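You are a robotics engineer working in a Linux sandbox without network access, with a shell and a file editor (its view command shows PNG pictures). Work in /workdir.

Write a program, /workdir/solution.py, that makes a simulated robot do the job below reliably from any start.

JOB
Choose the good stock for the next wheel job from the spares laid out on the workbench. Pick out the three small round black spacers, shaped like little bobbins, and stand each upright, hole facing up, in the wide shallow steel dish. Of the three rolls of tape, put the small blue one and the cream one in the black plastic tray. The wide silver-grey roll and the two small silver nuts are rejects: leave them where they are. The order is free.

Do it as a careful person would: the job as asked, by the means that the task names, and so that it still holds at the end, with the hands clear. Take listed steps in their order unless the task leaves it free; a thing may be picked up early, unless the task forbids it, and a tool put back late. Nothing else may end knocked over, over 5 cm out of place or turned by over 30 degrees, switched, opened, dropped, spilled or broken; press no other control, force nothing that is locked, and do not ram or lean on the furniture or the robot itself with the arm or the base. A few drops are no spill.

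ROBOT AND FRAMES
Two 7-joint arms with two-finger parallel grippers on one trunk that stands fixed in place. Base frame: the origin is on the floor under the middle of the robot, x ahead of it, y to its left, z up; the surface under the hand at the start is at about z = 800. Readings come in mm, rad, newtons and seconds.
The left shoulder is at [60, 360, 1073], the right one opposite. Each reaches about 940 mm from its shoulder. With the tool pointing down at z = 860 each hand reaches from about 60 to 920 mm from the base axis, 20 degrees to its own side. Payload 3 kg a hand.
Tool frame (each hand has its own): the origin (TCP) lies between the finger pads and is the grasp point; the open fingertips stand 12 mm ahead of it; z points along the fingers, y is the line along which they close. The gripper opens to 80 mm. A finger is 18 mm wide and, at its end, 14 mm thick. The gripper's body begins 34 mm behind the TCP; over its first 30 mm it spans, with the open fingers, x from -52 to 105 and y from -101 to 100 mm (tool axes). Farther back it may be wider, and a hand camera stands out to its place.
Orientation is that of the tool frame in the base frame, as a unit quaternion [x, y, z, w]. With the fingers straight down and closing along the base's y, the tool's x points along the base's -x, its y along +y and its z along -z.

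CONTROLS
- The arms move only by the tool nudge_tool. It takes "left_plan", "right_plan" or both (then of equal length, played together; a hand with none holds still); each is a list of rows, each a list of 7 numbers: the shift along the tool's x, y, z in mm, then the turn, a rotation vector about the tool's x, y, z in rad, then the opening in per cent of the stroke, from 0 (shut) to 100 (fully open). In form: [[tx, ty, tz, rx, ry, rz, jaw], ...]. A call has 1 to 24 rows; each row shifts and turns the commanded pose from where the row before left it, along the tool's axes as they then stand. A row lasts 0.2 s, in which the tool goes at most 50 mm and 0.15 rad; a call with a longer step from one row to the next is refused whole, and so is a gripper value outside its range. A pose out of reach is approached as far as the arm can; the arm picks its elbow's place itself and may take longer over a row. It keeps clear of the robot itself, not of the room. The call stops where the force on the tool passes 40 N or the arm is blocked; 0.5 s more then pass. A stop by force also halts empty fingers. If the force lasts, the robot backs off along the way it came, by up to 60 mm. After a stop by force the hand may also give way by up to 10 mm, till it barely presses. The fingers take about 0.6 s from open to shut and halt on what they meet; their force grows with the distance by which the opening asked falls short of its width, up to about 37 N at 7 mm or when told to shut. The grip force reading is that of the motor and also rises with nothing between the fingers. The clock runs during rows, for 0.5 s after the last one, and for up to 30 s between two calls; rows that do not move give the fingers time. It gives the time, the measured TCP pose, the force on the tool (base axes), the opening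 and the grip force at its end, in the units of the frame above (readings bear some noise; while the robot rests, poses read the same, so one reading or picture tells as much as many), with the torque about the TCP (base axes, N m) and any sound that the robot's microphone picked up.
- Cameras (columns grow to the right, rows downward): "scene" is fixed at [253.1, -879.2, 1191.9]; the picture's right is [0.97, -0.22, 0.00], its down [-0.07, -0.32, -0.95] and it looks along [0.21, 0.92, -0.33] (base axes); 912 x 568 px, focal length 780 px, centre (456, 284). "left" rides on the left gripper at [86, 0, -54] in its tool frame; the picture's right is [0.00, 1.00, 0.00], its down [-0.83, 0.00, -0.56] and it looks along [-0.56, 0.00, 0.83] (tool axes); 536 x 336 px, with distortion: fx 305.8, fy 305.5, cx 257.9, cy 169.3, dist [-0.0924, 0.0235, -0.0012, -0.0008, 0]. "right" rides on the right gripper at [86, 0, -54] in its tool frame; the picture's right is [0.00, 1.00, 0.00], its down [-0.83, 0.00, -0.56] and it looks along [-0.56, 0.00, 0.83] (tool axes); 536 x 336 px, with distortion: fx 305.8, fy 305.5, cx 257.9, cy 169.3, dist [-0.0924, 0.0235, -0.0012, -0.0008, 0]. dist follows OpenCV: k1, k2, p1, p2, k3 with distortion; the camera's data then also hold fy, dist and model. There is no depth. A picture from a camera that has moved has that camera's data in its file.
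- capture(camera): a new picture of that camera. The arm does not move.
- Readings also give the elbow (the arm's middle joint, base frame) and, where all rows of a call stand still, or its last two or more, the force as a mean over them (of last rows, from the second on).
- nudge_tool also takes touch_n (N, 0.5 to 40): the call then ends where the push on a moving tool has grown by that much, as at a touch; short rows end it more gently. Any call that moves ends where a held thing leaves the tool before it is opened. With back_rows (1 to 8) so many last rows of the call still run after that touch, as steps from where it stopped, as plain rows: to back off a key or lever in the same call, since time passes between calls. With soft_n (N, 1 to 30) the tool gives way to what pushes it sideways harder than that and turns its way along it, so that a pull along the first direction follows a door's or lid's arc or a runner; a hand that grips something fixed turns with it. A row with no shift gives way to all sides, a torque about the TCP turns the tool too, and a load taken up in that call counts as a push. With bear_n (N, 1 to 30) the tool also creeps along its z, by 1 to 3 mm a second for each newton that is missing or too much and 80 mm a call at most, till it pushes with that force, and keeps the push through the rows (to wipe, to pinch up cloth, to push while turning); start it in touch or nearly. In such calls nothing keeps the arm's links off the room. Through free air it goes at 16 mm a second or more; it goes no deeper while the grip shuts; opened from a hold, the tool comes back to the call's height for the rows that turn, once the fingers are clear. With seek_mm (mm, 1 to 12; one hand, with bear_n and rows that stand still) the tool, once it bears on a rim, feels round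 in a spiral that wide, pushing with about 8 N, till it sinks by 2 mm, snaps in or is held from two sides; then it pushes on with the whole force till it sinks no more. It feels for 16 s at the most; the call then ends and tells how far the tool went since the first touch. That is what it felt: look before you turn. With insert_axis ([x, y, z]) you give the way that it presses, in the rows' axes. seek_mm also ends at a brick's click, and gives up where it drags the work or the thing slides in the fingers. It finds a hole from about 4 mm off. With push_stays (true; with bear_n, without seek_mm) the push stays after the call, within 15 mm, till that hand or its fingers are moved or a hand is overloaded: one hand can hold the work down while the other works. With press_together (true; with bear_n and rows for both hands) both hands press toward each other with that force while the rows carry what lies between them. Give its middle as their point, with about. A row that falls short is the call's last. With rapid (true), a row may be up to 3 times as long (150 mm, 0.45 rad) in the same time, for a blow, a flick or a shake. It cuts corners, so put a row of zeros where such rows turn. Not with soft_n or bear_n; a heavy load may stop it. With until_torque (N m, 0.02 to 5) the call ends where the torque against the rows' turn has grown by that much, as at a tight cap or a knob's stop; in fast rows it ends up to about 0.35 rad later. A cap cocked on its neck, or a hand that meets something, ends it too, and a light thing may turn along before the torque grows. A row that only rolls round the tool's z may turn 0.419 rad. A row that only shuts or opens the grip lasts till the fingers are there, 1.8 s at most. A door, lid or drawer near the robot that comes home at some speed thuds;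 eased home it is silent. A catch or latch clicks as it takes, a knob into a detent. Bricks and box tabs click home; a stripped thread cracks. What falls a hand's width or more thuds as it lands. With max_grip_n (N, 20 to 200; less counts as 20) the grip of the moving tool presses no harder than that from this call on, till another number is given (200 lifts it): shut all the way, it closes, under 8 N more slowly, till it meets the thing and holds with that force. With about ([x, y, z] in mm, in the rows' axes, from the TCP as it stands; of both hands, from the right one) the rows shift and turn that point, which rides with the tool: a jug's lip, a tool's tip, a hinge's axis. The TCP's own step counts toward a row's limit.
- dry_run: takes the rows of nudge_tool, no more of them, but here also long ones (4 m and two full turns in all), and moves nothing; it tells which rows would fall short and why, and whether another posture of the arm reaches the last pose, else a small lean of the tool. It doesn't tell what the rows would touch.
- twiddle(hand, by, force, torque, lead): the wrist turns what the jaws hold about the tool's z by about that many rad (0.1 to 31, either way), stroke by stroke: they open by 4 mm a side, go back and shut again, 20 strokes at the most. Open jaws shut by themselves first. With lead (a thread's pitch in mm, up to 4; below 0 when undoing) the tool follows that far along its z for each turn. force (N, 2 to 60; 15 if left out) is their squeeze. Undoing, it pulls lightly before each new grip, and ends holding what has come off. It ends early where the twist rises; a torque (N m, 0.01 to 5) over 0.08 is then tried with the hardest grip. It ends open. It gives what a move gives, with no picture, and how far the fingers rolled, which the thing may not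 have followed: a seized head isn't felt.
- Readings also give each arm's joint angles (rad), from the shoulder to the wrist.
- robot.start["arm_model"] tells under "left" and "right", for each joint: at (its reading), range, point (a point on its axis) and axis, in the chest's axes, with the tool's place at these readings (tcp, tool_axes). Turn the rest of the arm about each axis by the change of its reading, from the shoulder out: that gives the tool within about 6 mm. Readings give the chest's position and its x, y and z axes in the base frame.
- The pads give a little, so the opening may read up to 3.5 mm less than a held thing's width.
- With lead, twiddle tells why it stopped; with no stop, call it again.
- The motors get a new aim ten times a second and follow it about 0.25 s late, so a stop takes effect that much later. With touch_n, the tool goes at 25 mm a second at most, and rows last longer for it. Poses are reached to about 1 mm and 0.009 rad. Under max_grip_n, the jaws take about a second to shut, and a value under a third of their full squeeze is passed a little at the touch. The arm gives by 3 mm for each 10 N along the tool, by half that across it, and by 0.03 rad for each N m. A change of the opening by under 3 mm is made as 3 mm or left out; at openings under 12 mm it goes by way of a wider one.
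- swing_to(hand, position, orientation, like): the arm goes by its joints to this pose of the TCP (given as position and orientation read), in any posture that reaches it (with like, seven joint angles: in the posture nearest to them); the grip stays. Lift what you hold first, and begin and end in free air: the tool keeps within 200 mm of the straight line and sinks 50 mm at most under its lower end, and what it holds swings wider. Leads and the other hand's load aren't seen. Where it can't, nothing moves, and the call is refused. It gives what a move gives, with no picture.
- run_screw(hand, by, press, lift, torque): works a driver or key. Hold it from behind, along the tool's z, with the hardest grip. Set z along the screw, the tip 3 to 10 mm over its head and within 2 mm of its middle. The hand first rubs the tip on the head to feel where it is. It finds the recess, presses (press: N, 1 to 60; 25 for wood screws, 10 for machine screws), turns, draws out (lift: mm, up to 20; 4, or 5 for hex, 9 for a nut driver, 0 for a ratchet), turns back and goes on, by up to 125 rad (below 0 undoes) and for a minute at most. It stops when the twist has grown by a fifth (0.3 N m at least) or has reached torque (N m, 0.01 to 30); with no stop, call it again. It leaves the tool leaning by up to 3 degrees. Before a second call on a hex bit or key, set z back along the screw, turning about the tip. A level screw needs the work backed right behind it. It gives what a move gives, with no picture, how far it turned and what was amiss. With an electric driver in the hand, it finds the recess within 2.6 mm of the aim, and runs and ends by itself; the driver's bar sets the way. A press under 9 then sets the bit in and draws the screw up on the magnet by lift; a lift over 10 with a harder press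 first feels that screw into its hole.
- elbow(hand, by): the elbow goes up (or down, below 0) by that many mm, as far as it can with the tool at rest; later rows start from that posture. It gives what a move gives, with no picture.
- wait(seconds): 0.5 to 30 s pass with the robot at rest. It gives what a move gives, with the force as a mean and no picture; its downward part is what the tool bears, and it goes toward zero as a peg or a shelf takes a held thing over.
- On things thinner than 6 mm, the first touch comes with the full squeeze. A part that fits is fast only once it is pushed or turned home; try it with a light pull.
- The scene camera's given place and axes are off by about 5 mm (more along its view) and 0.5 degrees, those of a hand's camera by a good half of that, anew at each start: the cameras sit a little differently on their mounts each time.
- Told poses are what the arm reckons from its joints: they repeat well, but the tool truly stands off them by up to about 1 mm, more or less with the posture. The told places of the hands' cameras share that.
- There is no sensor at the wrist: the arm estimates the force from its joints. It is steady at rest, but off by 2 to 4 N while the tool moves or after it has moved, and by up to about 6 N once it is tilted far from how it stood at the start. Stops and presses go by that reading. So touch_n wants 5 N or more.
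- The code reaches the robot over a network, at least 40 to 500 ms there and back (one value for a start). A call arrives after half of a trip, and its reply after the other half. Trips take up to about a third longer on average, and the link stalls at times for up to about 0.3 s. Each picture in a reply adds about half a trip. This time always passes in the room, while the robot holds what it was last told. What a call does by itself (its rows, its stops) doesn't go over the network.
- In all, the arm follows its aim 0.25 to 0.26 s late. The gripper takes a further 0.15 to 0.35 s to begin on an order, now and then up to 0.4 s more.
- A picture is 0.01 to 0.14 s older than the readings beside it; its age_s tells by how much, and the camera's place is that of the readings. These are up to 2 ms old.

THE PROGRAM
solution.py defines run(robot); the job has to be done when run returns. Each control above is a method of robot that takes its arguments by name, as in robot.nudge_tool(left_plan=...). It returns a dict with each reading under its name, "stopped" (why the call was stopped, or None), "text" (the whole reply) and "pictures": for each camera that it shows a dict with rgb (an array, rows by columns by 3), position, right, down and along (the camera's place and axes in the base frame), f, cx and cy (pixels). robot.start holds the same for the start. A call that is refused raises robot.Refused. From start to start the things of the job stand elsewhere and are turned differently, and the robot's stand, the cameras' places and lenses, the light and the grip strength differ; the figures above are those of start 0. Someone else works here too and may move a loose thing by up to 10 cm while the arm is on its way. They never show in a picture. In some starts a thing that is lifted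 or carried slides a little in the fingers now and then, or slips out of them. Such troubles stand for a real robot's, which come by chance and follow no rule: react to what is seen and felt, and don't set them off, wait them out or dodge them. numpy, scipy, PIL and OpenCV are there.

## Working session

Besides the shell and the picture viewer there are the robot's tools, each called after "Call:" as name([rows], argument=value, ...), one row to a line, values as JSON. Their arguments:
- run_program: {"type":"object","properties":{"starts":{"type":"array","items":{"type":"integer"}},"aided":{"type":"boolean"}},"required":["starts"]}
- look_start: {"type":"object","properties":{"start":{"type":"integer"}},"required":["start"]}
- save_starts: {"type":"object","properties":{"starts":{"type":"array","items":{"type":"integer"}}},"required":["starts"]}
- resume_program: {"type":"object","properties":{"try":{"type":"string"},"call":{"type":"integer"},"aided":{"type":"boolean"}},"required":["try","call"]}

Start 0 reads:
clock: 0.0
left_position: [452.4, 284.7, 1030.2]
left_orientation: [0.0, 1.0, 0.0, 0.001]
left_force: [0.0, 0.0, 0.0]
left_moment: [0.0, 0.0, 0.0]
left_opening: 80.0
left_gripper_force: 0.0
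left_joint angles: [0.086, -0.403, 0.103, 2.601, 0.051, 0.942, 0.15]
left_elbow: [11.1, 356.1, 1396.1]
right_position: [513.5, -170.6, 1077.1]
right_orientation: [0.0, 1.0, 0.0, 0.0]
right_force: [0.0, 0.0, 0.0]
right_moment: [0.0, 0.0, 0.0]
right_opening: 80.0
right_gripper_force: 0.0
right_joint angles: [0.295, -0.171, 0.096, 2.248, 0.019, 1.065, 0.38]
right_elbow: [83.9, -345.1, 1398.0]
chest position: [0.1, 0.1, 1073.1]
chest axes: [[1.0, 0.0, 0.0], [0.0, 1.0, 0.0], [0.0, 0.0, 1.0]]
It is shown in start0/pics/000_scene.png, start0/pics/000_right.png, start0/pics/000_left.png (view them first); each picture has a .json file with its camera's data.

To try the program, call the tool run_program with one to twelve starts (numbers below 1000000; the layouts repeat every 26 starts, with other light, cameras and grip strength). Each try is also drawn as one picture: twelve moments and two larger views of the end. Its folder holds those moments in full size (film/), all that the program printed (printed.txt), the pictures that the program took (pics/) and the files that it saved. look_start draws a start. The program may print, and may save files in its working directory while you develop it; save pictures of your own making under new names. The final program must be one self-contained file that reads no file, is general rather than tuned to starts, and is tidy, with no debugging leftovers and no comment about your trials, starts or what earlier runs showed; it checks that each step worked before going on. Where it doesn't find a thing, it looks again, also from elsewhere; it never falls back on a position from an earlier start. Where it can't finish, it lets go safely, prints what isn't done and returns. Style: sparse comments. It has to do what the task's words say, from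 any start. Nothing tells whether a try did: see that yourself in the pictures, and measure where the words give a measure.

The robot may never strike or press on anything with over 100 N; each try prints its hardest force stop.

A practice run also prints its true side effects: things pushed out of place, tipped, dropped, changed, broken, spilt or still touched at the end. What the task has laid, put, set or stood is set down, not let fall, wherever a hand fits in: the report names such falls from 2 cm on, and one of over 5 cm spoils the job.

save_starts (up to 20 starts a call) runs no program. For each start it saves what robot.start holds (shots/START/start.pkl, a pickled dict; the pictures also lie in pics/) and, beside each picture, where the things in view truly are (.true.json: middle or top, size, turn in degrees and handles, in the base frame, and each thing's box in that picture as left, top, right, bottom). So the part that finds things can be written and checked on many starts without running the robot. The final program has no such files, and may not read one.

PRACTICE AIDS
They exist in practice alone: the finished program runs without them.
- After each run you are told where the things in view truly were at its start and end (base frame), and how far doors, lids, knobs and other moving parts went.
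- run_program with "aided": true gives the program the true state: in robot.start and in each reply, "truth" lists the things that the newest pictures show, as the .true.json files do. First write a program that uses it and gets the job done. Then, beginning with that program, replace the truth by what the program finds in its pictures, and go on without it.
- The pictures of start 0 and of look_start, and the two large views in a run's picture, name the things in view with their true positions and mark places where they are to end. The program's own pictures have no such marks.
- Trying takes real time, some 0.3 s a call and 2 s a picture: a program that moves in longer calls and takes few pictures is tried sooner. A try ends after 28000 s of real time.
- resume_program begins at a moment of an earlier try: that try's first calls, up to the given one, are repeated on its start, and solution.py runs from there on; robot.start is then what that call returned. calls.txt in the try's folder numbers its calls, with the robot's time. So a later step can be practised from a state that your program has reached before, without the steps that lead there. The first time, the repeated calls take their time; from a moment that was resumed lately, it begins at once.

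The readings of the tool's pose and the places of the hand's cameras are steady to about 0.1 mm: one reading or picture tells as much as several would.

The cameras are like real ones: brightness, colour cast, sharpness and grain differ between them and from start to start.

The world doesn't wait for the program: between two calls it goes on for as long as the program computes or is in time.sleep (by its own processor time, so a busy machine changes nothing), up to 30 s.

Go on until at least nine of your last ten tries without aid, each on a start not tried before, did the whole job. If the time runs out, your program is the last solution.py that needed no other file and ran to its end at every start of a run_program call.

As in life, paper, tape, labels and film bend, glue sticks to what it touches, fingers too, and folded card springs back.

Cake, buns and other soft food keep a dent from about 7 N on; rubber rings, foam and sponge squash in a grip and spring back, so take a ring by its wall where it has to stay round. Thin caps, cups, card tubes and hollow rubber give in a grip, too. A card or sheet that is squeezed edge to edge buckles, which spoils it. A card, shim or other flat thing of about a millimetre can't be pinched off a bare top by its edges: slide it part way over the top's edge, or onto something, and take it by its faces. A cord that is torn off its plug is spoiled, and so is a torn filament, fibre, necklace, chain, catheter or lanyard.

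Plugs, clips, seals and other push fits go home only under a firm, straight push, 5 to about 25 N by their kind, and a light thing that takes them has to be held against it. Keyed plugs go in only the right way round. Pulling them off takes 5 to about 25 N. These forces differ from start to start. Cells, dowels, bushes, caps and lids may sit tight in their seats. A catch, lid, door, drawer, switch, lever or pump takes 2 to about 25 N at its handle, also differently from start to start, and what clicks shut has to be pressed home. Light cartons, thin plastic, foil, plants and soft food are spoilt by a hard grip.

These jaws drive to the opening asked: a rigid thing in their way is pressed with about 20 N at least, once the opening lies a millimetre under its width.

```bash
cd /workdir; ls -laR . | head -50; cat start0/pics/*.json; nproc; python3 -c "import cv2, scipy, numpy; print(cv2.__version__, scipy.__version__, numpy.__version__)"
```

```text
.:
total 16
drwxr-xr-x  4 agent agent 4096 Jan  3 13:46 .
drwxr-xr-x 22 root  root  4096 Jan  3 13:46 ..
drwxr-xr-x  2 agent agent 4096 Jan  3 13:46 pics
drwxr-xr-x  3 agent agent 4096 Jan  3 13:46 start0

./pics:
total 8
drwxr-xr-x 2 agent agent 4096 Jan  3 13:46 .
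drwxr-xr-x 4 agent agent 4096 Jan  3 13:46 ..

./start0:
total 12
drwxr-xr-x 3 agent agent 4096 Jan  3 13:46 .
drwxr-xr-x 4 agent agent 4096 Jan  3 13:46 ..
drwxr-xr-x 2 agent agent 4096 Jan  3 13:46 pics

./start0/pics:
total 1088
drwxr-xr-x 2 agent agent   4096 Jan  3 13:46 .
drwxr-xr-x 3 agent agent   4096 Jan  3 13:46 ..
-rw-r--r-- 1 agent agent    272 Jan  1  1970 000_left.json
-rw-r--r-- 1 agent agent 217649 Jan  1  1970 000_left.png
-rw-r--r-- 1 agent agent    274 Jan  1  1970 000_right.json
-rw-r--r-- 1 agent agent 243460 Jan  1  1970 000_right.png
-rw-r--r-- 1 agent agent    197 Jan  1  1970 000_scene.json
-rw-r--r-- 1 agent agent 626679 Jan  1  1970 000_scene.png
{"position": [366.6, 285.3, 1083.4], "right": [0.0016, 1.0, 0.002], "down": [0.8264, -0.0024, 0.5631], "along": [0.5631, 0.0007, -0.8264], "f": 305.8, "cx": 257.9, "cy": 169.3, "fy": 305.5, "dist": [-0.0924, 0.0235, -0.0012, -0.0008, 0], "model": "radial", "age_s": 0.025}{"position": [428.2, -170.2, 1132.1], "right": [0.0006, 1.0, 0.0023], "down": [0.8272, -0.0019, 0.5619], "along": [0.5619, 0.0016, -0.8272], "f": 305.8, "cx": 257.9, "cy": 169.3, "fy": 305.5, "dist": [-0.0924, 0.0235, -0.0012, -0.0008, 0], "model": "radial", "age_s": 0.029}{"position": [253.1, -879.2, 1191.9], "right": [0.9749, -0.2227, 0.0], "down": [-0.0727, -0.3182, -0.9452], "along": [0.2105, 0.9215, -0.3264], "f": 780.3, "cx": 456.0, "cy": 284.0, "age_s": 0.092}2
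4.12.0 1.16.1 2.3.5
```

View /workdir/start0/pics/000_scene.png

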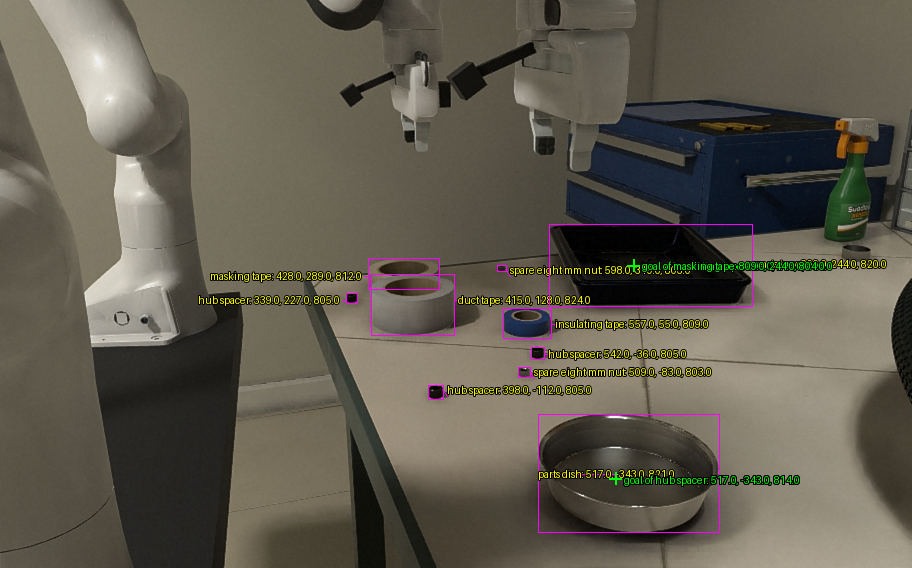

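View /workdir/start0/pics/000_right.png

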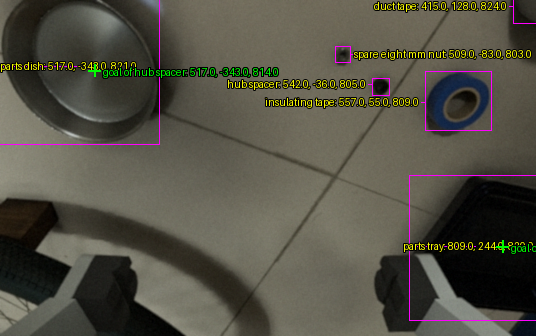

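View /workdir/start0/pics/000_left.png

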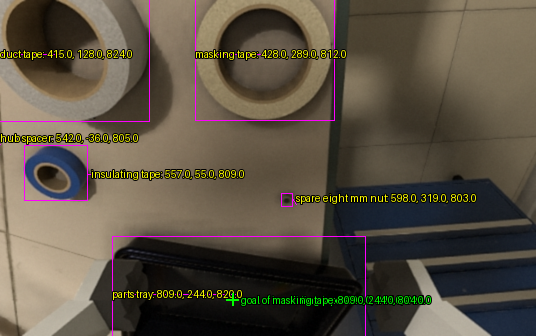

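Call:
save_starts(starts=[0,1,2,3,4,5,6,7,8,9,10,11,12])

```text
shots/0: start.pkl, pics/000_scene.true.json, pics/000_right.true.json, pics/000_left.true.json
shots/1: start.pkl, pics/000_scene.true.json, pics/000_right.true.json, pics/000_left.true.json
shots/2: start.pkl, pics/000_scene.true.json, pics/000_right.true.json, pics/000_left.true.json
shots/3: start.pkl, pics/000_scene.true.json, pics/000_right.true.json, pics/000_left.true.json
shots/4: start.pkl, pics/000_scene.true.json, pics/000_right.true.json, pics/000_left.true.json
shots/5: start.pkl, pics/000_scene.true.json, pics/000_right.true.json, pics/000_left.true.json
shots/6: start.pkl, pics/000_scene.true.json, pics/000_right.true.json, pics/000_left.true.json
shots/7: start.pkl, pics/000_scene.true.json, pics/000_right.true.json, pics/000_left.true.json
shots/8: start.pkl, pics/000_scene.true.json, pics/000_right.true.json, pics/000_left.true.json
shots/9: start.pkl, pics/000_scene.true.json, pics/000_right.true.json, pics/000_left.true.json
shots/10: start.pkl, pics/000_scene.true.json, pics/000_right.true.json, pics/000_left.true.json
shots/11: start.pkl, pics/000_scene.true.json, pics/000_right.true.json, pics/000_left.true.json
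shots/12: start.pkl, pics/000_scene.true.json, pics/000_right.true.json, pics/000_left.true.json
```

```bash
cd /workdir; ls shots/0 shots/0/pics; cat shots/0/pics/000_scene.true.json; python3 -c "
import pickle
s=pickle.load(open('shots/0/start.pkl','rb'))
for k,v in s.items():
    if k=='pictures':
        for c,p in v.items(): print(c,{a:(b if a!='rgb' else b.shape) for a,b in p.items()})
    else: print(k,repr(v))
"
```

```text
shots/0:
pics
start.pkl

shots/0/pics:
000_left.json
000_left.png
000_left.true.json
000_right.json
000_right.png
000_right.true.json
000_scene.json
000_scene.png
000_scene.true.json
{"time_s": 0.0, "things": [{"name": "hub spacer", "centre": [339.0, 227.0, 805.0], "size": [16.0, 16.0, 10.0], "yaw": -152.0, "tilt": 0, "foot_top_z": [800.0, 810.0], "box": [346, 293, 357, 303]}, {"name": "dish", "top": [517.0, -343.0, 814.0], "size": [94.0, 94.0], "yaw": -75.0}, {"name": "hub spacer", "centre": [542.0, -36.0, 805.0], "size": [16.0, 16.0, 10.0], "yaw": -107.0, "tilt": 0, "foot_top_z": [800.0, 810.0], "box": [531, 347, 544, 359]}, {"name": "hub spacer", "centre": [398.0, -112.0, 805.0], "size": [16.0, 16.0, 10.0], "yaw": -127.0, "tilt": 0, "foot_top_z": [800.0, 810.0], "box": [428, 385, 443, 399]}, {"name": "insulating tape", "centre": [557.0, 55.0, 809.0], "size": [62.0, 62.0, 19.0], "yaw": 65.0, "tilt": 0, "foot_top_z": [800.0, 819.0], "box": [503, 308, 551, 338]}, {"name": "tray", "top": [809.0, 244.0, 804.0], "size": [194.0, 274.0], "yaw": 167.0}, {"name": "masking tape", "centre": [428.0, 289.0, 812.0], "size": [112.0, 112.0, 25.0], "yaw": -170.0, "tilt": 0, "foot_top_z": [800.0, 825.0], "box": [368, 258, 439, 289]}, {"name": "duct tape", "centre": [415.0, 128.0, 824.0], "size": [115.0, 115.0, 48.0], "yaw": 104.0, "tilt": 0, "foot_top_z": [800.0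, 848.0], "box": [371, 274, 454, 335]}, {"name": "spare eight mm nut", "centre": [598.0, 319.0, 803.0], "size": [15.0, 13.0, 6.0], "yaw": 116.0, "tilt": 0, "foot_top_z": [800.0, 806.0], "box": [497, 265, 506, 271]}, {"name": "spare eight mm nut", "centre": [509.0, -83.0, 803.0], "size": [15.0, 13.0, 6.0], "yaw": -176.0, "tilt": 0, "foot_top_z": [800.0, 806.0], "box": [518, 367, 530, 377]}, {"name": "parts dish", "centre": [517.0, -343.0, 821.0], "size": [150.0, 146.0, 42.0], "yaw": -75.0, "tilt": 0, "foot_top_z": [800.0, 842.0], "box": [538, 414, 719, 532]}, {"name": "parts tray", "centre": [809.0, 244.0, 820.0], "size": [258.0, 338.0, 40.0], "yaw": 167.0, "tilt": 0, "foot_top_z": [800.0, 840.0], "box": [549, 224, 752, 306]}]}stopped None
text 'clock: 0.0\nleft_position: [452.4, 284.7, 1030.2]\nleft_orientation: [0.0, 1.0, 0.0, 0.001]\nleft_force: [0.0, 0.0, 0.0]\nleft_moment: [0.0, 0.0, 0.0]\nleft_opening: 80.0\nleft_gripper_force: 0.0\nleft_joint angles: [0.086, -0.403, 0.103, 2.601, 0.051, 0.942, 0.15]\nleft_elbow: [11.1, 356.1, 1396.1]\nright_position: [513.5, -170.6, 1077.1]\nright_orientation: [0.0, 1.0, 0.0, 0.0]\nright_force: [0.0, 0.0, 0.0]\nright_moment: [0.0, 0.0, 0.0]\nright_opening: 80.0\nright_gripper_force: 0.0\nright_joint angles: [0.295, -0.171, 0.096, 2.248, 0.019, 1.065, 0.38]\nright_elbow: [83.9, -345.1, 1398.0]\nchest position: [0.1, 0.1, 1073.1]\nchest axes: [[1.0, 0.0, 0.0], [0.0, 1.0, 0.0], [0.0, 0.0, 1.0]]'
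clock 0.0
left_position [452.4, 284.7, 1030.2]
left_orientation [0.0, 1.0, 0.0, 0.001]
left_force [0.0, 0.0, 0.0]
left_moment [0.0, 0.0, 0.0]
left_opening 80.0
left_gripper_force 0.0
left_joint angles [0.086, -0.403, 0.103, 2.601, 0.051, 0.942, 0.15]
left_elbow [11.1, 356.1, 1396.1]
right_position [513.5, -170.6, 1077.1]
right_orientation [0.0, 1.0, 0.0, 0.0]
right_force [0.0, 0.0, 0.0]
right_moment [0.0, 0.0, 0.0]
right_opening 80.0
right_gripper_force 0.0
right_joint angles [0.295, -0.171, 0.096, 2.248, 0.019, 1.065, 0.38]
right_elbow [83.9, -345.1, 1398.0]
chest position [0.1, 0.1, 1073.1]
chest axes [[1.0, 0.0, 0.0], [0.0, 1.0, 0.0], [0.0, 0.0, 1.0]]
scene {'position': array([ 253.1, -879.2, 1191.9]), 'right': array([ 0.9749, -0.2227,  0.    ]), 'down': array([-0.0727, -0.3182, -0.9452]), 'along': array([ 0.2105,  0.9215, -0.3264]), 'f': 780.3, 'cx': 456.0, 'cy': 284.0, 'age_s': 0.092, 'rgb': (568, 912, 3)}
right {'position': array([ 428.2, -170.2, 1132.1]), 'right': array([6.0e-04, 1.0e+00, 2.3e-03]), 'down': array([ 0.8272, -0.0019,  0.5619]), 'along': array([ 0.5619,  0.0016, -0.8272]), 'f': 305.8, 'cx': 257.9, 'cy': 169.3, 'fy': 305.5, 'dist': array([-0.0924,  0.0235, -0.0012, -0.0008,  0.    ]), 'model': 'radial', 'age_s': 0.029, 'rgb': (336, 536, 3)}
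left {'position': array([ 366.6,  285.3, 1083.4]), 'right': array([0.0016, 1.    , 0.002 ]), 'down': array([ 0.8264, -0.0024,  0.5631]), 'along': array([ 5.631e-01,  7.000e-04, -8.264e-01]), 'f': 305.8, 'cx': 257.9, 'cy': 169.3, 'fy': 305.5, 'dist': array([-0.0924,  0.0235, -0.0012, -0.0008,  0.    ]), 'model': 'radial', 'age_s': 0.025, 'rgb': (336, 536, 3)}
arm_model {'left': {'at': [0.08482, -0.40404, 0.1028, 2.60124, 0.04992, 0.94178, 0.14975], 'range': [[-2.86234, 2.86234], [-1.72788, 1.72788], [-2.86234, 2.86234], [0.10472, 3.03687], [-2.86234, 2.86234], [-0.57596, 3.12414], [-3.64774, 2.07694]], 'point': [[60.0, 360.0, 0.0], [60.0, 360.0, 0.0], [-63.8, 370.5, 290.6], [10.7, 355.7, 322.8], [365.2, 297.9, 164.0], [365.2, 297.9, 164.0], [452.3, 284.7, 57.1]], 'axis': [[0.0, 0.0, -1.0], [0.0847, 0.9964, 0.0], [0.3917, -0.0333, -0.9195], [0.1783, 0.9832, 0.0403], [-0.8002, 0.121, 0.5874], [0.1495, 0.9888, 0.0], [-0.0012, 0.0002, 1.0]], 'slides': [False, False, False, False, False, False, False], 'tcp': [452.5, 284.7, -42.9], 'tool_axes': [[-1.0, 0.0004, -0.0012], [0.0004, 1.0, -0.0002], [0.0012, -0.0002, -1.0]]}, 'right': {'at': [0.29531, -0.17104, 0.09617, 2.24764, 0.01902, 1.0643, 0.38048], 'range': [[-2.86234, 2.86234], [-1.72788, 1.72788], [-2.86234, 2.86234], [0.10472, 3.03687], [-2.86234, 2.86234], [-0.57596, 3.12414], [-3.64774, 2.07694]], 'point': [[60.0, -360.0, 0.0], [60.0, -360.0, 0.0], [8.6, -375.6, 311.4], [83.7, -344.5, 325.4], [432.0, -203.4, 211.2], [432.0, -203.4, 211.2], [513.6, -170.6, 104.2]], 'axis': [[0.0, 0.0, 1.0], [-0.291, 0.9567, 0.0], [-0.1628, -0.0495, 0.9854], [-0.3802, 0.9248, -0.0163], [0.8117, 0.3251, -0.4852], [-0.3717, 0.9284, 0.0003], [-0.0002, 0.0002, -1.0]], 'slides': [False, False, False, False, False, False, False], 'tcp': [513.6,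 -170.6, 4.2], 'tool_axes': [[-1.0, -0.0003, 0.0002], [-0.0003, 1.0, 0.0002], [-0.0002, 0.0002, -1.0]]}}
```

```bash
cd /workdir; cat > sum.py <<'E'
import json,pickle,sys,glob,os
for s in sorted(int(x) for x in os.listdir('shots')):
    st=pickle.load(open(f'shots/{s}/start.pkl','rb'))
    print('==',s,st['left_position'],st['left_orientation'],st['right_position'],st['right_orientation'],st['chest position'],st['chest axes'][0])
    p=st['pictures']['scene']; print('  scene',p['position'],p['along'],p['f'],p['rgb'].shape, 'L f',st['pictures']['left']['f'],st['pictures']['right']['f'],st['pictures']['right']['rgb'].shape)
    seen={}
    for c in ('scene','left','right'):
        for t in json.load(open(f'shots/{s}/pics/000_{c}.true.json'))['things']:
            k=(t['name'],tuple(t.get('centre',t.get('top'))))
            seen.setdefault(k,[t,[]])[1].append(c[0])
    for k in sorted(seen):
        t,c=seen[k]
        print('   ',k[0],k[1],t['size'],t['yaw'],t.get('tilt'),t.get('foot_top_z'),''.join(c))
E
python3 sum.py
python3 -c "
from PIL import Image
for n,ss in enumerate([(0,1,2,3),(4,5,6,7),(8,9,10,11)]):
    W=Image.new('RGB',(1824,1136))
    for i,s in enumerate(ss):
        W.paste(Image.open(f'shots/{s}/pics/000_scene.png'),((i%2)*912,(i//2)*568))
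    W.save(f'/tmp/m{n}.png')
"
```

```text
== 0 [452.4, 284.7, 1030.2] [0.0, 1.0, 0.0, 0.001] [513.5, -170.6, 1077.1] [0.0, 1.0, 0.0, 0.0] [0.1, 0.1, 1073.1] [1.0, 0.0, 0.0]
  scene [ 253.1 -879.2 1191.9] [ 0.2105  0.9215 -0.3264] 780.3 (568, 912, 3) L f 305.8 305.8 (336, 536, 3)
    dish (517.0, -343.0, 814.0) [94.0, 94.0] -75.0 None None slr
    duct tape (415.0, 128.0, 824.0) [115.0, 115.0, 48.0] 104.0 0 [800.0, 848.0] slr
    hub spacer (339.0, 227.0, 805.0) [16.0, 16.0, 10.0] -152.0 0 [800.0, 810.0] slr
    hub spacer (398.0, -112.0, 805.0) [16.0, 16.0, 10.0] -127.0 0 [800.0, 810.0] slr
    hub spacer (542.0, -36.0, 805.0) [16.0, 16.0, 10.0] -107.0 0 [800.0, 810.0] slr
    insulating tape (557.0, 55.0, 809.0) [62.0, 62.0, 19.0] 65.0 0 [800.0, 819.0] slr
    masking tape (428.0, 289.0, 812.0) [112.0, 112.0, 25.0] -170.0 0 [800.0, 825.0] slr
    parts dish (517.0, -343.0, 821.0) [150.0, 146.0, 42.0] -75.0 0 [800.0, 842.0] slr
    parts tray (809.0, 244.0, 820.0) [258.0, 338.0, 40.0] 167.0 0 [800.0, 840.0] slr
    spare eight mm nut (509.0, -83.0, 803.0) [15.0, 13.0, 6.0] -176.0 0 [800.0, 806.0] slr
    spare eight mm nut (598.0, 319.0, 803.0) [15.0, 13.0, 6.0] 116.0 0 [800.0, 806.0] slr
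    tray (809.0, 244.0, 804.0) [194.0, 274.0] 167.0 None None slr
== 1 [492.4, 176.7, 1093.0] [0.001, 1.0, 0.0, 0.0] [602.9, -224.2, 1033.5] [0.001, 1.0, 0.0, 0.0] [0.1, 0.0, 1072.9] [1.0, -0.0003, 0.0]
  scene [  78.2  744.2 1202.4] [ 0.5063 -0.8019 -0.3171] 719.7 (568, 912, 3) L f 305.8 305.8 (336, 536, 3)
    dish (937.0, -332.0, 814.0) [94.0, 94.0] -53.0 None None slr
    duct tape (533.0, -90.0, 824.0) [115.0, 115.0, 48.0] 142.0 0 [800.0, 848.0] slr
    hub spacer (422.0, 110.0, 805.0) [16.0, 16.0, 10.0] -143.0 0 [800.0, 810.0] slr
    hub spacer (584.0, 90.0, 805.0) [16.0, 16.0, 10.0] -29.0 0 [800.0, 810.0] slr
    hub spacer (627.0, 44.0, 805.0) [16.0, 16.0, 10.0] 78.0 0 [800.0, 810.0] slr
    insulating tape (620.0, -297.0, 809.0) [62.0, 62.0, 19.0] 133.0 0 [800.0, 819.0] slr
    masking tape (398.0, -2.0, 812.0) [112.0, 112.0, 25.0] -49.0 0 [800.0, 825.0] slr
    parts dish (937.0, -332.0, 821.0) [150.0, 146.0, 42.0] -53.0 0 [800.0, 842.0] slr
    spare eight mm nut (644.0, 232.0, 803.0) [15.0, 13.0, 6.0] 108.0 0 [800.0, 806.0] slr
    spare eight mm nut (718.0, 59.0, 803.0) [15.0, 13.0, 6.0] -174.0 0 [800.0, 806.0] slr
    tray (868.0, 304.0, 804.0) [194.0, 274.0] -123.0 None None slr
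== 2 [671.3, 177.0, 1041.8] [0.001, 1.0, 0.0, 0.0] [479.9, -261.0, 1025.7] [0.0, 1.0, 0.0, -0.001] [0.2, 0.1, 1073.1] [1.0, -0.0002, 0.0]
  scene [ 630.7  990.2 1186.6] [-0.1158 -0.9538 -0.2771] 780.3 (568, 912, 3) L f 305.8 305.8 (336, 536, 3)
    dish (899.0, -432.0, 814.0) [94.0, 94.0] 104.0 None None slr
    duct tape (534.0, -74.0, 824.0) [115.0, 115.0, 48.0] 103.0 0 [800.0, 848.0] slr
    hub spacer (513.0, 87.0, 805.0) [16.0, 16.0, 10.0] 48.0 0 [800.0, 810.0] slr
    hub spacer (641.0, -152.0, 805.0) [16.0, 16.0, 10.0] 156.0 0 [800.0, 810.0] slr
    hub spacer (768.0, -122.0, 805.0) [16.0, 16.0, 10.0] 17.0 0 [800.0, 810.0] slr
    insulating tape (594.0, -251.0, 809.0) [62.0, 62.0, 19.0] 152.0 0 [800.0, 819.0] slr
    masking tape (405.0, 74.0, 812.0) [112.0, 112.0, 25.0] 49.0 0 [800.0, 825.0] slr
    parts tray (783.0, 314.0, 820.0) [258.0, 338.0, 40.0] -33.0 0 [800.0, 840.0] slr
    spare eight mm nut (684.0, -52.0, 803.0) [15.0, 13.0, 6.0] 62.0 0 [800.0, 806.0] slr
    spare eight mm nut (912.0, -58.0, 803.0) [15.0, 13.0, 6.0] 107.0 0 [800.0, 806.0] slr
    tray (783.0, 314.0, 804.0) [194.0, 274.0] -33.0 None None slr
== 3 [453.2, 334.2, 1104.7] [0.0, 1.0, 0.0, 0.0] [654.6, -112.7, 1119.3] [0.0, 1.0, 0.0, 0.0] [0.1, -0.0, 1072.9] [1.0, 0.0, 0.0]
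  scene [1336.2  730.7 1166.8] [-0.7646 -0.5806 -0.2798] 780.3 (568, 912, 3) L f 305.8 305.8 (336, 536, 3)
    duct tape (456.0, 58.0, 824.0) [115.0, 115.0, 48.0] 95.0 0 [800.0, 848.0] slr
    hub spacer (443.0, 445.0, 805.0) [16.0, 16.0, 10.0] -2.0 0 [800.0, 810.0] slr
    hub spacer (577.0, 249.0, 805.0) [16.0, 16.0, 10.0] 129.0 0 [800.0, 810.0] slr
    hub spacer (586.0, -1.0, 805.0) [16.0, 16.0, 10.0] -12.0 0 [800.0, 810.0] slr
    insulating tape (461.0, -123.0, 809.0) [62.0, 62.0, 19.0] -89.0 0 [800.0, 819.0] slr
    masking tape (466.0, 274.0, 812.0) [112.0, 112.0, 25.0] 162.0 0 [800.0, 825.0] slr
    spare eight mm nut (495.0, -39.0, 803.0) [15.0, 13.0, 6.0] -141.0 0 [800.0, 806.0] slr
    spare eight mm nut (571.0, 376.0, 803.0) [15.0, 13.0, 6.0] 31.0 0 [800.0, 806.0] slr
    tray (840.0, 288.0, 804.0) [194.0, 274.0] 159.0 None None slr
    wooden chock (717.0, -399.0, 838.0) [70.0, 36.0, 76.0] -94.0 0 [800.0, 875.0] slr
== 4 [516.9, 332.0, 1042.8] [0.0, 1.0, 0.0, 0.0] [676.0, -146.3, 1030.8] [0.0, 1.0, 0.0, 0.001] [-0.0, 0.0, 1073.0] [1.0, 0.0, 0.0]
  scene [1579.2 -164.9 1283.3] [-0.9018  0.2157 -0.3746] 780.3 (568, 912, 3) L f 305.8 305.8 (336, 536, 3)
    dish (858.0, -218.0, 814.0) [94.0, 94.0] -124.0 None None slr
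    duct tape (400.0, 17.0, 824.0) [115.0, 115.0, 48.0] -77.0 0 [800.0, 848.0] slr
    hub spacer (481.0, 118.0, 805.0) [16.0, 16.0, 10.0] -1.0 0 [800.0, 810.0] slr
    hub spacer (502.0, 85.0, 805.0) [16.0, 16.0, 10.0] -61.0 0 [800.0, 810.0] slr
    hub spacer (759.0, -46.0, 805.0) [16.0, 16.0, 10.0] 57.0 0 [800.0, 810.0] slr
    insulating tape (538.0, -82.0, 809.0) [62.0, 62.0, 19.0] 117.0 0 [800.0, 819.0] slr
    masking tape (282.0, 151.0, 812.0) [112.0, 112.0, 25.0] -39.0 0 [800.0, 825.0] slr
    parts dish (858.0, -218.0, 821.0) [150.0, 146.0, 42.0] -124.0 0 [800.0, 842.0] slr
    parts tray (644.0, 421.0, 820.0) [258.0, 338.0, 40.0] 0.0 0 [800.0, 840.0] slr
    spare eight mm nut (441.0, 148.0, 803.0) [15.0, 13.0, 6.0] 58.0 0 [800.0, 806.0] slr
    spare eight mm nut (566.0, 173.0, 803.0) [15.0, 13.0, 6.0] -82.0 0 [800.0, 806.0] slr
    tray (644.0, 421.0, 804.0) [194.0, 274.0] 0.0 None None slr
== 5 [515.7, 307.8, 1020.1] [0.0, 1.0, 0.0, 0.0] [555.3, -171.4, 1034.3] [0.0, 1.0, -0.001, 0.0] [-0.0, 0.0, 1073.1] [1.0, -0.0001, 0.0]
  scene [ -42.   817.7 1116.8] [ 0.6701 -0.7148 -0.1999] 780.3 (568, 912, 3) L f 305.8 305.8 (336, 536, 3)
    dish (826.0, -252.0, 814.0) [94.0, 94.0] 12.0 None None slr
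    duct tape (615.0, -47.0, 824.0) [115.0, 115.0, 48.0] 129.0 0 [800.0, 848.0] slr
    hub spacer (448.0, 79.0, 805.0) [16.0, 16.0, 10.0] -28.0 0 [800.0, 810.0] slr
    hub spacer (528.0, 278.0, 805.0) [16.0, 16.0, 10.0] 22.0 0 [800.0, 810.0] slr
    hub spacer (882.0, -131.0, 805.0) [16.0, 16.0, 10.0] -174.0 0 [800.0, 810.0] slr
    insulating tape (558.0, -190.0, 809.0) [62.0, 62.0, 19.0] -98.0 0 [800.0, 819.0] slr
    masking tape (353.0, 163.0, 812.0) [112.0, 112.0, 25.0] -53.0 0 [800.0, 825.0] slr
    parts dish (826.0, -252.0, 821.0) [150.0, 146.0, 42.0] 12.0 0 [800.0, 842.0] slr
    parts tray (797.0, 361.0, 820.0) [258.0, 338.0, 40.0] -78.0 0 [800.0, 840.0] slr
    spare eight mm nut (461.0, -13.0, 803.0) [15.0, 13.0, 6.0] 30.0 0 [800.0, 806.0] slr
    spare eight mm nut (916.0, 78.0, 803.0) [15.0, 13.0, 6.0] -179.0 0 [800.0, 806.0] slr
    tray (797.0, 361.0, 804.0) [194.0, 274.0] -78.0 None None slr
== 6 [495.2, 269.2, 1067.0] [0.0, 1.0, 0.0, -0.001] [498.4, -235.2, 1110.3] [0.0, 1.0, 0.0, 0.0] [0.1, -0.2, 1072.9] [1.0, -0.0001, 0.0]
  scene [ 476.8 1020.5 1136. ] [ 0.0776 -0.9733 -0.216 ] 780.3 (568, 912, 3) L f 305.8 305.8 (336, 536, 3)
    dish (933.0, -349.0, 814.0) [94.0, 94.0] 132.0 None None slr
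    duct tape (526.0, -79.0, 824.0) [115.0, 115.0, 48.0] -84.0 0 [800.0, 848.0] slr
    hub spacer (440.0, 7.0, 805.0) [16.0, 16.0, 10.0] -126.0 0 [800.0, 810.0] slr
    hub spacer (469.0, 211.0, 805.0) [16.0, 16.0, 10.0] -62.0 0 [800.0, 810.0] slr
    hub spacer (589.0, 17.0, 805.0) [16.0, 16.0, 10.0] 49.0 0 [800.0, 810.0] slr
    insulating tape (744.0, -59.0, 809.0) [62.0, 62.0, 19.0] -58.0 0 [800.0, 819.0] slr
    masking tape (494.0, 99.0, 812.0) [112.0, 112.0, 25.0] 135.0 0 [800.0, 825.0] slr
    parts tray (844.0, 323.0, 820.0) [258.0, 338.0, 40.0] -32.0 0 [800.0, 840.0] slr
    spare eight mm nut (691.0, 19.0, 803.0) [15.0, 13.0, 6.0] -118.0 0 [800.0, 806.0] slr
    spare eight mm nut (824.0, -169.0, 803.0) [15.0, 13.0, 6.0] -144.0 0 [800.0, 806.0] slr
    tray (844.0, 323.0, 804.0) [194.0, 274.0] -32.0 None None slr
== 7 [486.1, 220.3, 1026.4] [0.0, 1.0, -0.001, 0.001] [594.5, -227.3, 1101.4] [0.0, 1.0, 0.0, 0.0] [0.1, 0.1, 1073.0] [1.0, -0.0001, 0.0]
  scene [1347.1 -394.3 1262.8] [-0.7651  0.5002 -0.4054] 777.7 (568, 912, 3) L f 305.8 305.8 (336, 536, 3)
    dish (723.0, -247.0, 814.0) [94.0, 94.0] -2.0 None None slr
    duct tape (517.0, -72.0, 824.0) [115.0, 115.0, 48.0] 140.0 0 [800.0, 848.0] slr
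    hub spacer (467.0, 242.0, 805.0) [16.0, 16.0, 10.0] -77.0 0 [800.0, 810.0] slr
    hub spacer (770.0, -37.0, 805.0) [16.0, 16.0, 10.0] -75.0 0 [800.0, 810.0] slr
    hub spacer (814.0, -50.0, 805.0) [16.0, 16.0, 10.0] 10.0 0 [800.0, 810.0] slr
    insulating tape (856.0, -101.0, 809.0) [62.0, 62.0, 19.0] 133.0 0 [800.0, 819.0] slr
    masking tape (387.0, 85.0, 812.0) [112.0, 112.0, 25.0] 42.0 0 [800.0, 825.0] slr
    parts dish (723.0, -247.0, 821.0) [150.0, 146.0, 42.0] -2.0 0 [800.0, 842.0] slr
    parts tray (698.0, 342.0, 820.0) [258.0, 338.0, 40.0] 123.0 0 [800.0, 840.0] slr
    spare eight mm nut (629.0, -137.0, 803.0) [15.0, 13.0, 6.0] 52.0 0 [800.0, 806.0] slr
    spare eight mm nut (634.0, -37.0, 803.0) [15.0, 13.0, 6.0] 166.0 0 [800.0, 806.0] slr
    tray (698.0, 342.0, 804.0) [194.0, 274.0] 123.0 None None slr
== 8 [408.6, 41.5, 1101.7] [0.0, 1.0, 0.001, 0.0] [464.8, -340.6, 1112.9] [0.0, 1.0, -0.001, 0.0] [0.0, -0.1, 1072.7] [1.0, 0.0, 0.0]
  scene [  211.5 -1074.8  1210.2] [ 0.4556  0.8401 -0.2944] 742.3 (568, 912, 3) L f 305.8 305.8 (336, 536, 3)
    dish (874.0, -589.0, 814.0) [94.0, 94.0] 51.0 None None slr
    duct tape (560.0, -95.0, 824.0) [115.0, 115.0, 48.0] -49.0 0 [800.0, 848.0] slr
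    hub spacer (463.0, 41.0, 805.0) [16.0, 16.0, 10.0] 104.0 0 [800.0, 810.0] slr
    hub spacer (654.0, -140.0, 805.0) [16.0, 16.0, 10.0] -4.0 0 [800.0, 810.0] slr
    hub spacer (703.0, -193.0, 805.0) [16.0, 16.0, 10.0] 134.0 0 [800.0, 810.0] slr
    insulating tape (511.0, -265.0, 809.0) [62.0, 62.0, 19.0] -28.0 0 [800.0, 819.0] slr
    masking tape (307.0, 2.0, 812.0) [112.0, 112.0, 25.0] -144.0 0 [800.0, 825.0] slr
    spare eight mm nut (478.0, -136.0, 803.0) [15.0, 13.0, 6.0] -68.0 0 [800.0, 806.0] slr
    spare eight mm nut (580.0, -349.0, 803.0) [15.0, 13.0, 6.0] 33.0 0 [800.0, 806.0] slr
    tray (809.0, 94.0, 804.0) [194.0, 274.0] 151.0 None None slr
== 9 [633.2, 247.4, 1079.8] [0.0, 1.0, 0.0, 0.0] [616.9, -294.9, 1117.0] [0.001, 1.0, 0.0, -0.001] [-0.2, 0.1, 1073.1] [1.0, 0.0, 0.0]
  scene [  37.9 -623.4 1382.6] [ 0.6677  0.5652 -0.4845] 780.3 (568, 912, 3) L f 305.8 305.8 (336, 536, 3)
    dish (884.0, -399.0, 814.0) [94.0, 94.0] -74.0 None None slr
    duct tape (581.0, -167.0, 824.0) [115.0, 115.0, 48.0] -148.0 0 [800.0, 848.0] slr
    hub spacer (536.0, 152.0, 805.0) [16.0, 16.0, 10.0] 172.0 0 [800.0, 810.0] slr
    hub spacer (778.0, -89.0, 805.0) [16.0, 16.0, 10.0] 75.0 0 [800.0, 810.0] slr
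    hub spacer (828.0, -139.0, 805.0) [16.0, 16.0, 10.0] 152.0 0 [800.0, 810.0] slr
    insulating tape (676.0, -1.0, 809.0) [62.0, 62.0, 19.0] -69.0 0 [800.0, 819.0] slr
    masking tape (388.0, 168.0, 812.0) [112.0, 112.0, 25.0] -155.0 0 [800.0, 825.0] slr
    parts dish (884.0, -399.0, 821.0) [150.0, 146.0, 42.0] -74.0 0 [800.0, 842.0] slr
    parts tray (789.0, 393.0, 820.0) [258.0, 338.0, 40.0] 141.0 0 [800.0, 840.0] slr
    spare eight mm nut (583.0, 28.0, 803.0) [15.0, 13.0, 6.0] -173.0 0 [800.0, 806.0] slr
    spare eight mm nut (611.0, 89.0, 803.0) [15.0, 13.0, 6.0] -114.0 0 [800.0, 806.0] slr
    tray (789.0, 393.0, 804.0) [194.0, 274.0] 141.0 None None slr
== 10 [524.4, 238.9, 1111.6] [0.0, 1.0, 0.0, 0.0] [615.9, -262.9, 1091.6] [0.003, 1.0, 0.001, 0.0] [0.1, -0.1, 1073.0] [1.0, 0.0001, 0.0]
  scene [1296.1  479.3 1504. ] [-0.6656 -0.4683 -0.5811] 780.3 (568, 912, 3) L f 305.8 305.8 (336, 536, 3)
    dish (737.0, -233.0, 814.0) [94.0, 94.0] 125.0 None None slr
    duct tape (442.0, -38.0, 824.0) [115.0, 115.0, 48.0] -51.0 0 [800.0, 848.0] slr
    hub spacer (393.0, 185.0, 805.0) [16.0, 16.0, 10.0] -36.0 0 [800.0, 810.0] slr
    hub spacer (600.0, -144.0, 805.0) [16.0, 16.0, 10.0] -51.0 0 [800.0, 810.0] slr
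    hub spacer (612.0, 91.0, 805.0) [16.0, 16.0, 10.0] -48.0 0 [800.0, 810.0] slr
    insulating tape (546.0, -100.0, 809.0) [62.0, 62.0, 19.0] 134.0 0 [800.0, 819.0] slr
    masking tape (307.0, 70.0, 812.0) [112.0, 112.0, 25.0] 34.0 0 [800.0, 825.0] slr
    parts dish (737.0, -233.0, 821.0) [150.0, 146.0, 42.0] 125.0 0 [800.0, 842.0] slr
    parts tray (715.0, 303.0, 820.0) [258.0, 338.0, 40.0] 129.0 0 [800.0, 840.0] slr
    spare eight mm nut (405.0, 83.0, 803.0) [15.0, 13.0, 6.0] 7.0 0 [800.0, 806.0] slr
    spare eight mm nut (593.0, -50.0, 803.0) [15.0, 13.0, 6.0] 164.0 0 [800.0, 806.0] slr
    tray (715.0, 303.0, 804.0) [194.0, 274.0] 129.0 None None slr
== 11 [635.4, 289.0, 1055.6] [0.0, 1.0, 0.0, 0.0] [669.8, -130.0, 1044.9] [0.0, 1.0, 0.0, 0.0] [0.1, -0.0, 1073.2] [1.0, 0.0, 0.0]
  scene [ 696.5 -779.8 1585. ] [-0.1008  0.7271 -0.6791] 771.3 (568, 912, 3) L f 305.8 305.8 (336, 536, 3)
    dish (919.0, -287.0, 814.0) [94.0, 94.0] 65.0 None None slr
    duct tape (620.0, 154.0, 824.0) [115.0, 115.0, 48.0] -121.0 0 [800.0, 848.0] slr
    hub spacer (476.0, 249.0, 805.0) [16.0, 16.0, 10.0] -1.0 0 [800.0, 810.0] slr
    hub spacer (813.0, -68.0, 805.0) [16.0, 16.0, 10.0] 25.0 0 [800.0, 810.0] slr
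    hub spacer (884.0, 148.0, 805.0) [16.0, 16.0, 10.0] -149.0 0 [800.0, 810.0] slr
    insulating tape (713.0, -39.0, 809.0) [62.0, 62.0, 19.0] 107.0 0 [800.0, 819.0] slr
    masking tape (364.0, 116.0, 812.0) [112.0, 112.0, 25.0] -58.0 0 [800.0, 825.0] slr
    parts dish (919.0, -287.0, 821.0) [150.0, 146.0, 42.0] 65.0 0 [800.0, 842.0] slr
    parts tray (770.0, 428.0, 820.0) [258.0, 338.0, 40.0] 127.0 0 [800.0, 840.0] slr
    spare eight mm nut (436.0, 219.0, 803.0) [15.0, 13.0, 6.0] -171.0 0 [800.0, 806.0] slr
    spare eight mm nut (785.0, 56.0, 803.0) [15.0, 13.0, 6.0] 84.0 0 [800.0, 806.0] slr
    tray (770.0, 428.0, 804.0) [194.0, 274.0] 127.0 None None slr
== 12 [534.5, 165.3, 1020.6] [0.001, 1.0, 0.0, 0.001] [595.6, -289.1, 1070.0] [0.0, 1.0, 0.0, 0.0] [-0.0, 0.1, 1072.8] [1.0, 0.0, 0.0]
  scene [1494.3 -299.6 1673.3] [-0.6844  0.2887 -0.6696] 664.6 (568, 912, 3) L f 305.8 305.8 (336, 536, 3)
    dish (897.0, -306.0, 814.0) [94.0, 94.0] -36.0 None None slr
    duct tape (638.0, 30.0, 824.0) [115.0, 115.0, 48.0] 66.0 0 [800.0, 848.0] slr
    hub spacer (581.0, 131.0, 805.0) [16.0, 16.0, 10.0] -48.0 0 [800.0, 810.0] slr
    hub spacer (845.0, -130.0, 805.0) [16.0, 16.0, 10.0] -164.0 0 [800.0, 810.0] slr
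    hub spacer (871.0, -99.0, 805.0) [16.0, 16.0, 10.0] 41.0 0 [800.0, 810.0] slr
    insulating tape (739.0, -277.0, 809.0) [62.0, 62.0, 19.0] -138.0 0 [800.0, 819.0] slr
    masking tape (358.0, 32.0, 812.0) [112.0, 112.0, 25.0] -37.0 0 [800.0, 825.0] slr
    parts dish (897.0, -306.0, 821.0) [150.0, 146.0, 42.0] -36.0 0 [800.0, 842.0] slr
    spare eight mm nut (520.0, 75.0, 803.0) [15.0, 13.0, 6.0] 108.0 0 [800.0, 806.0] slr
    spare eight mm nut (558.0, -79.0, 803.0) [15.0, 13.0, 6.0] -52.0 0 [800.0, 806.0] slr
    tray (980.0, 294.0, 804.0) [194.0, 274.0] -55.0 None None slr
```

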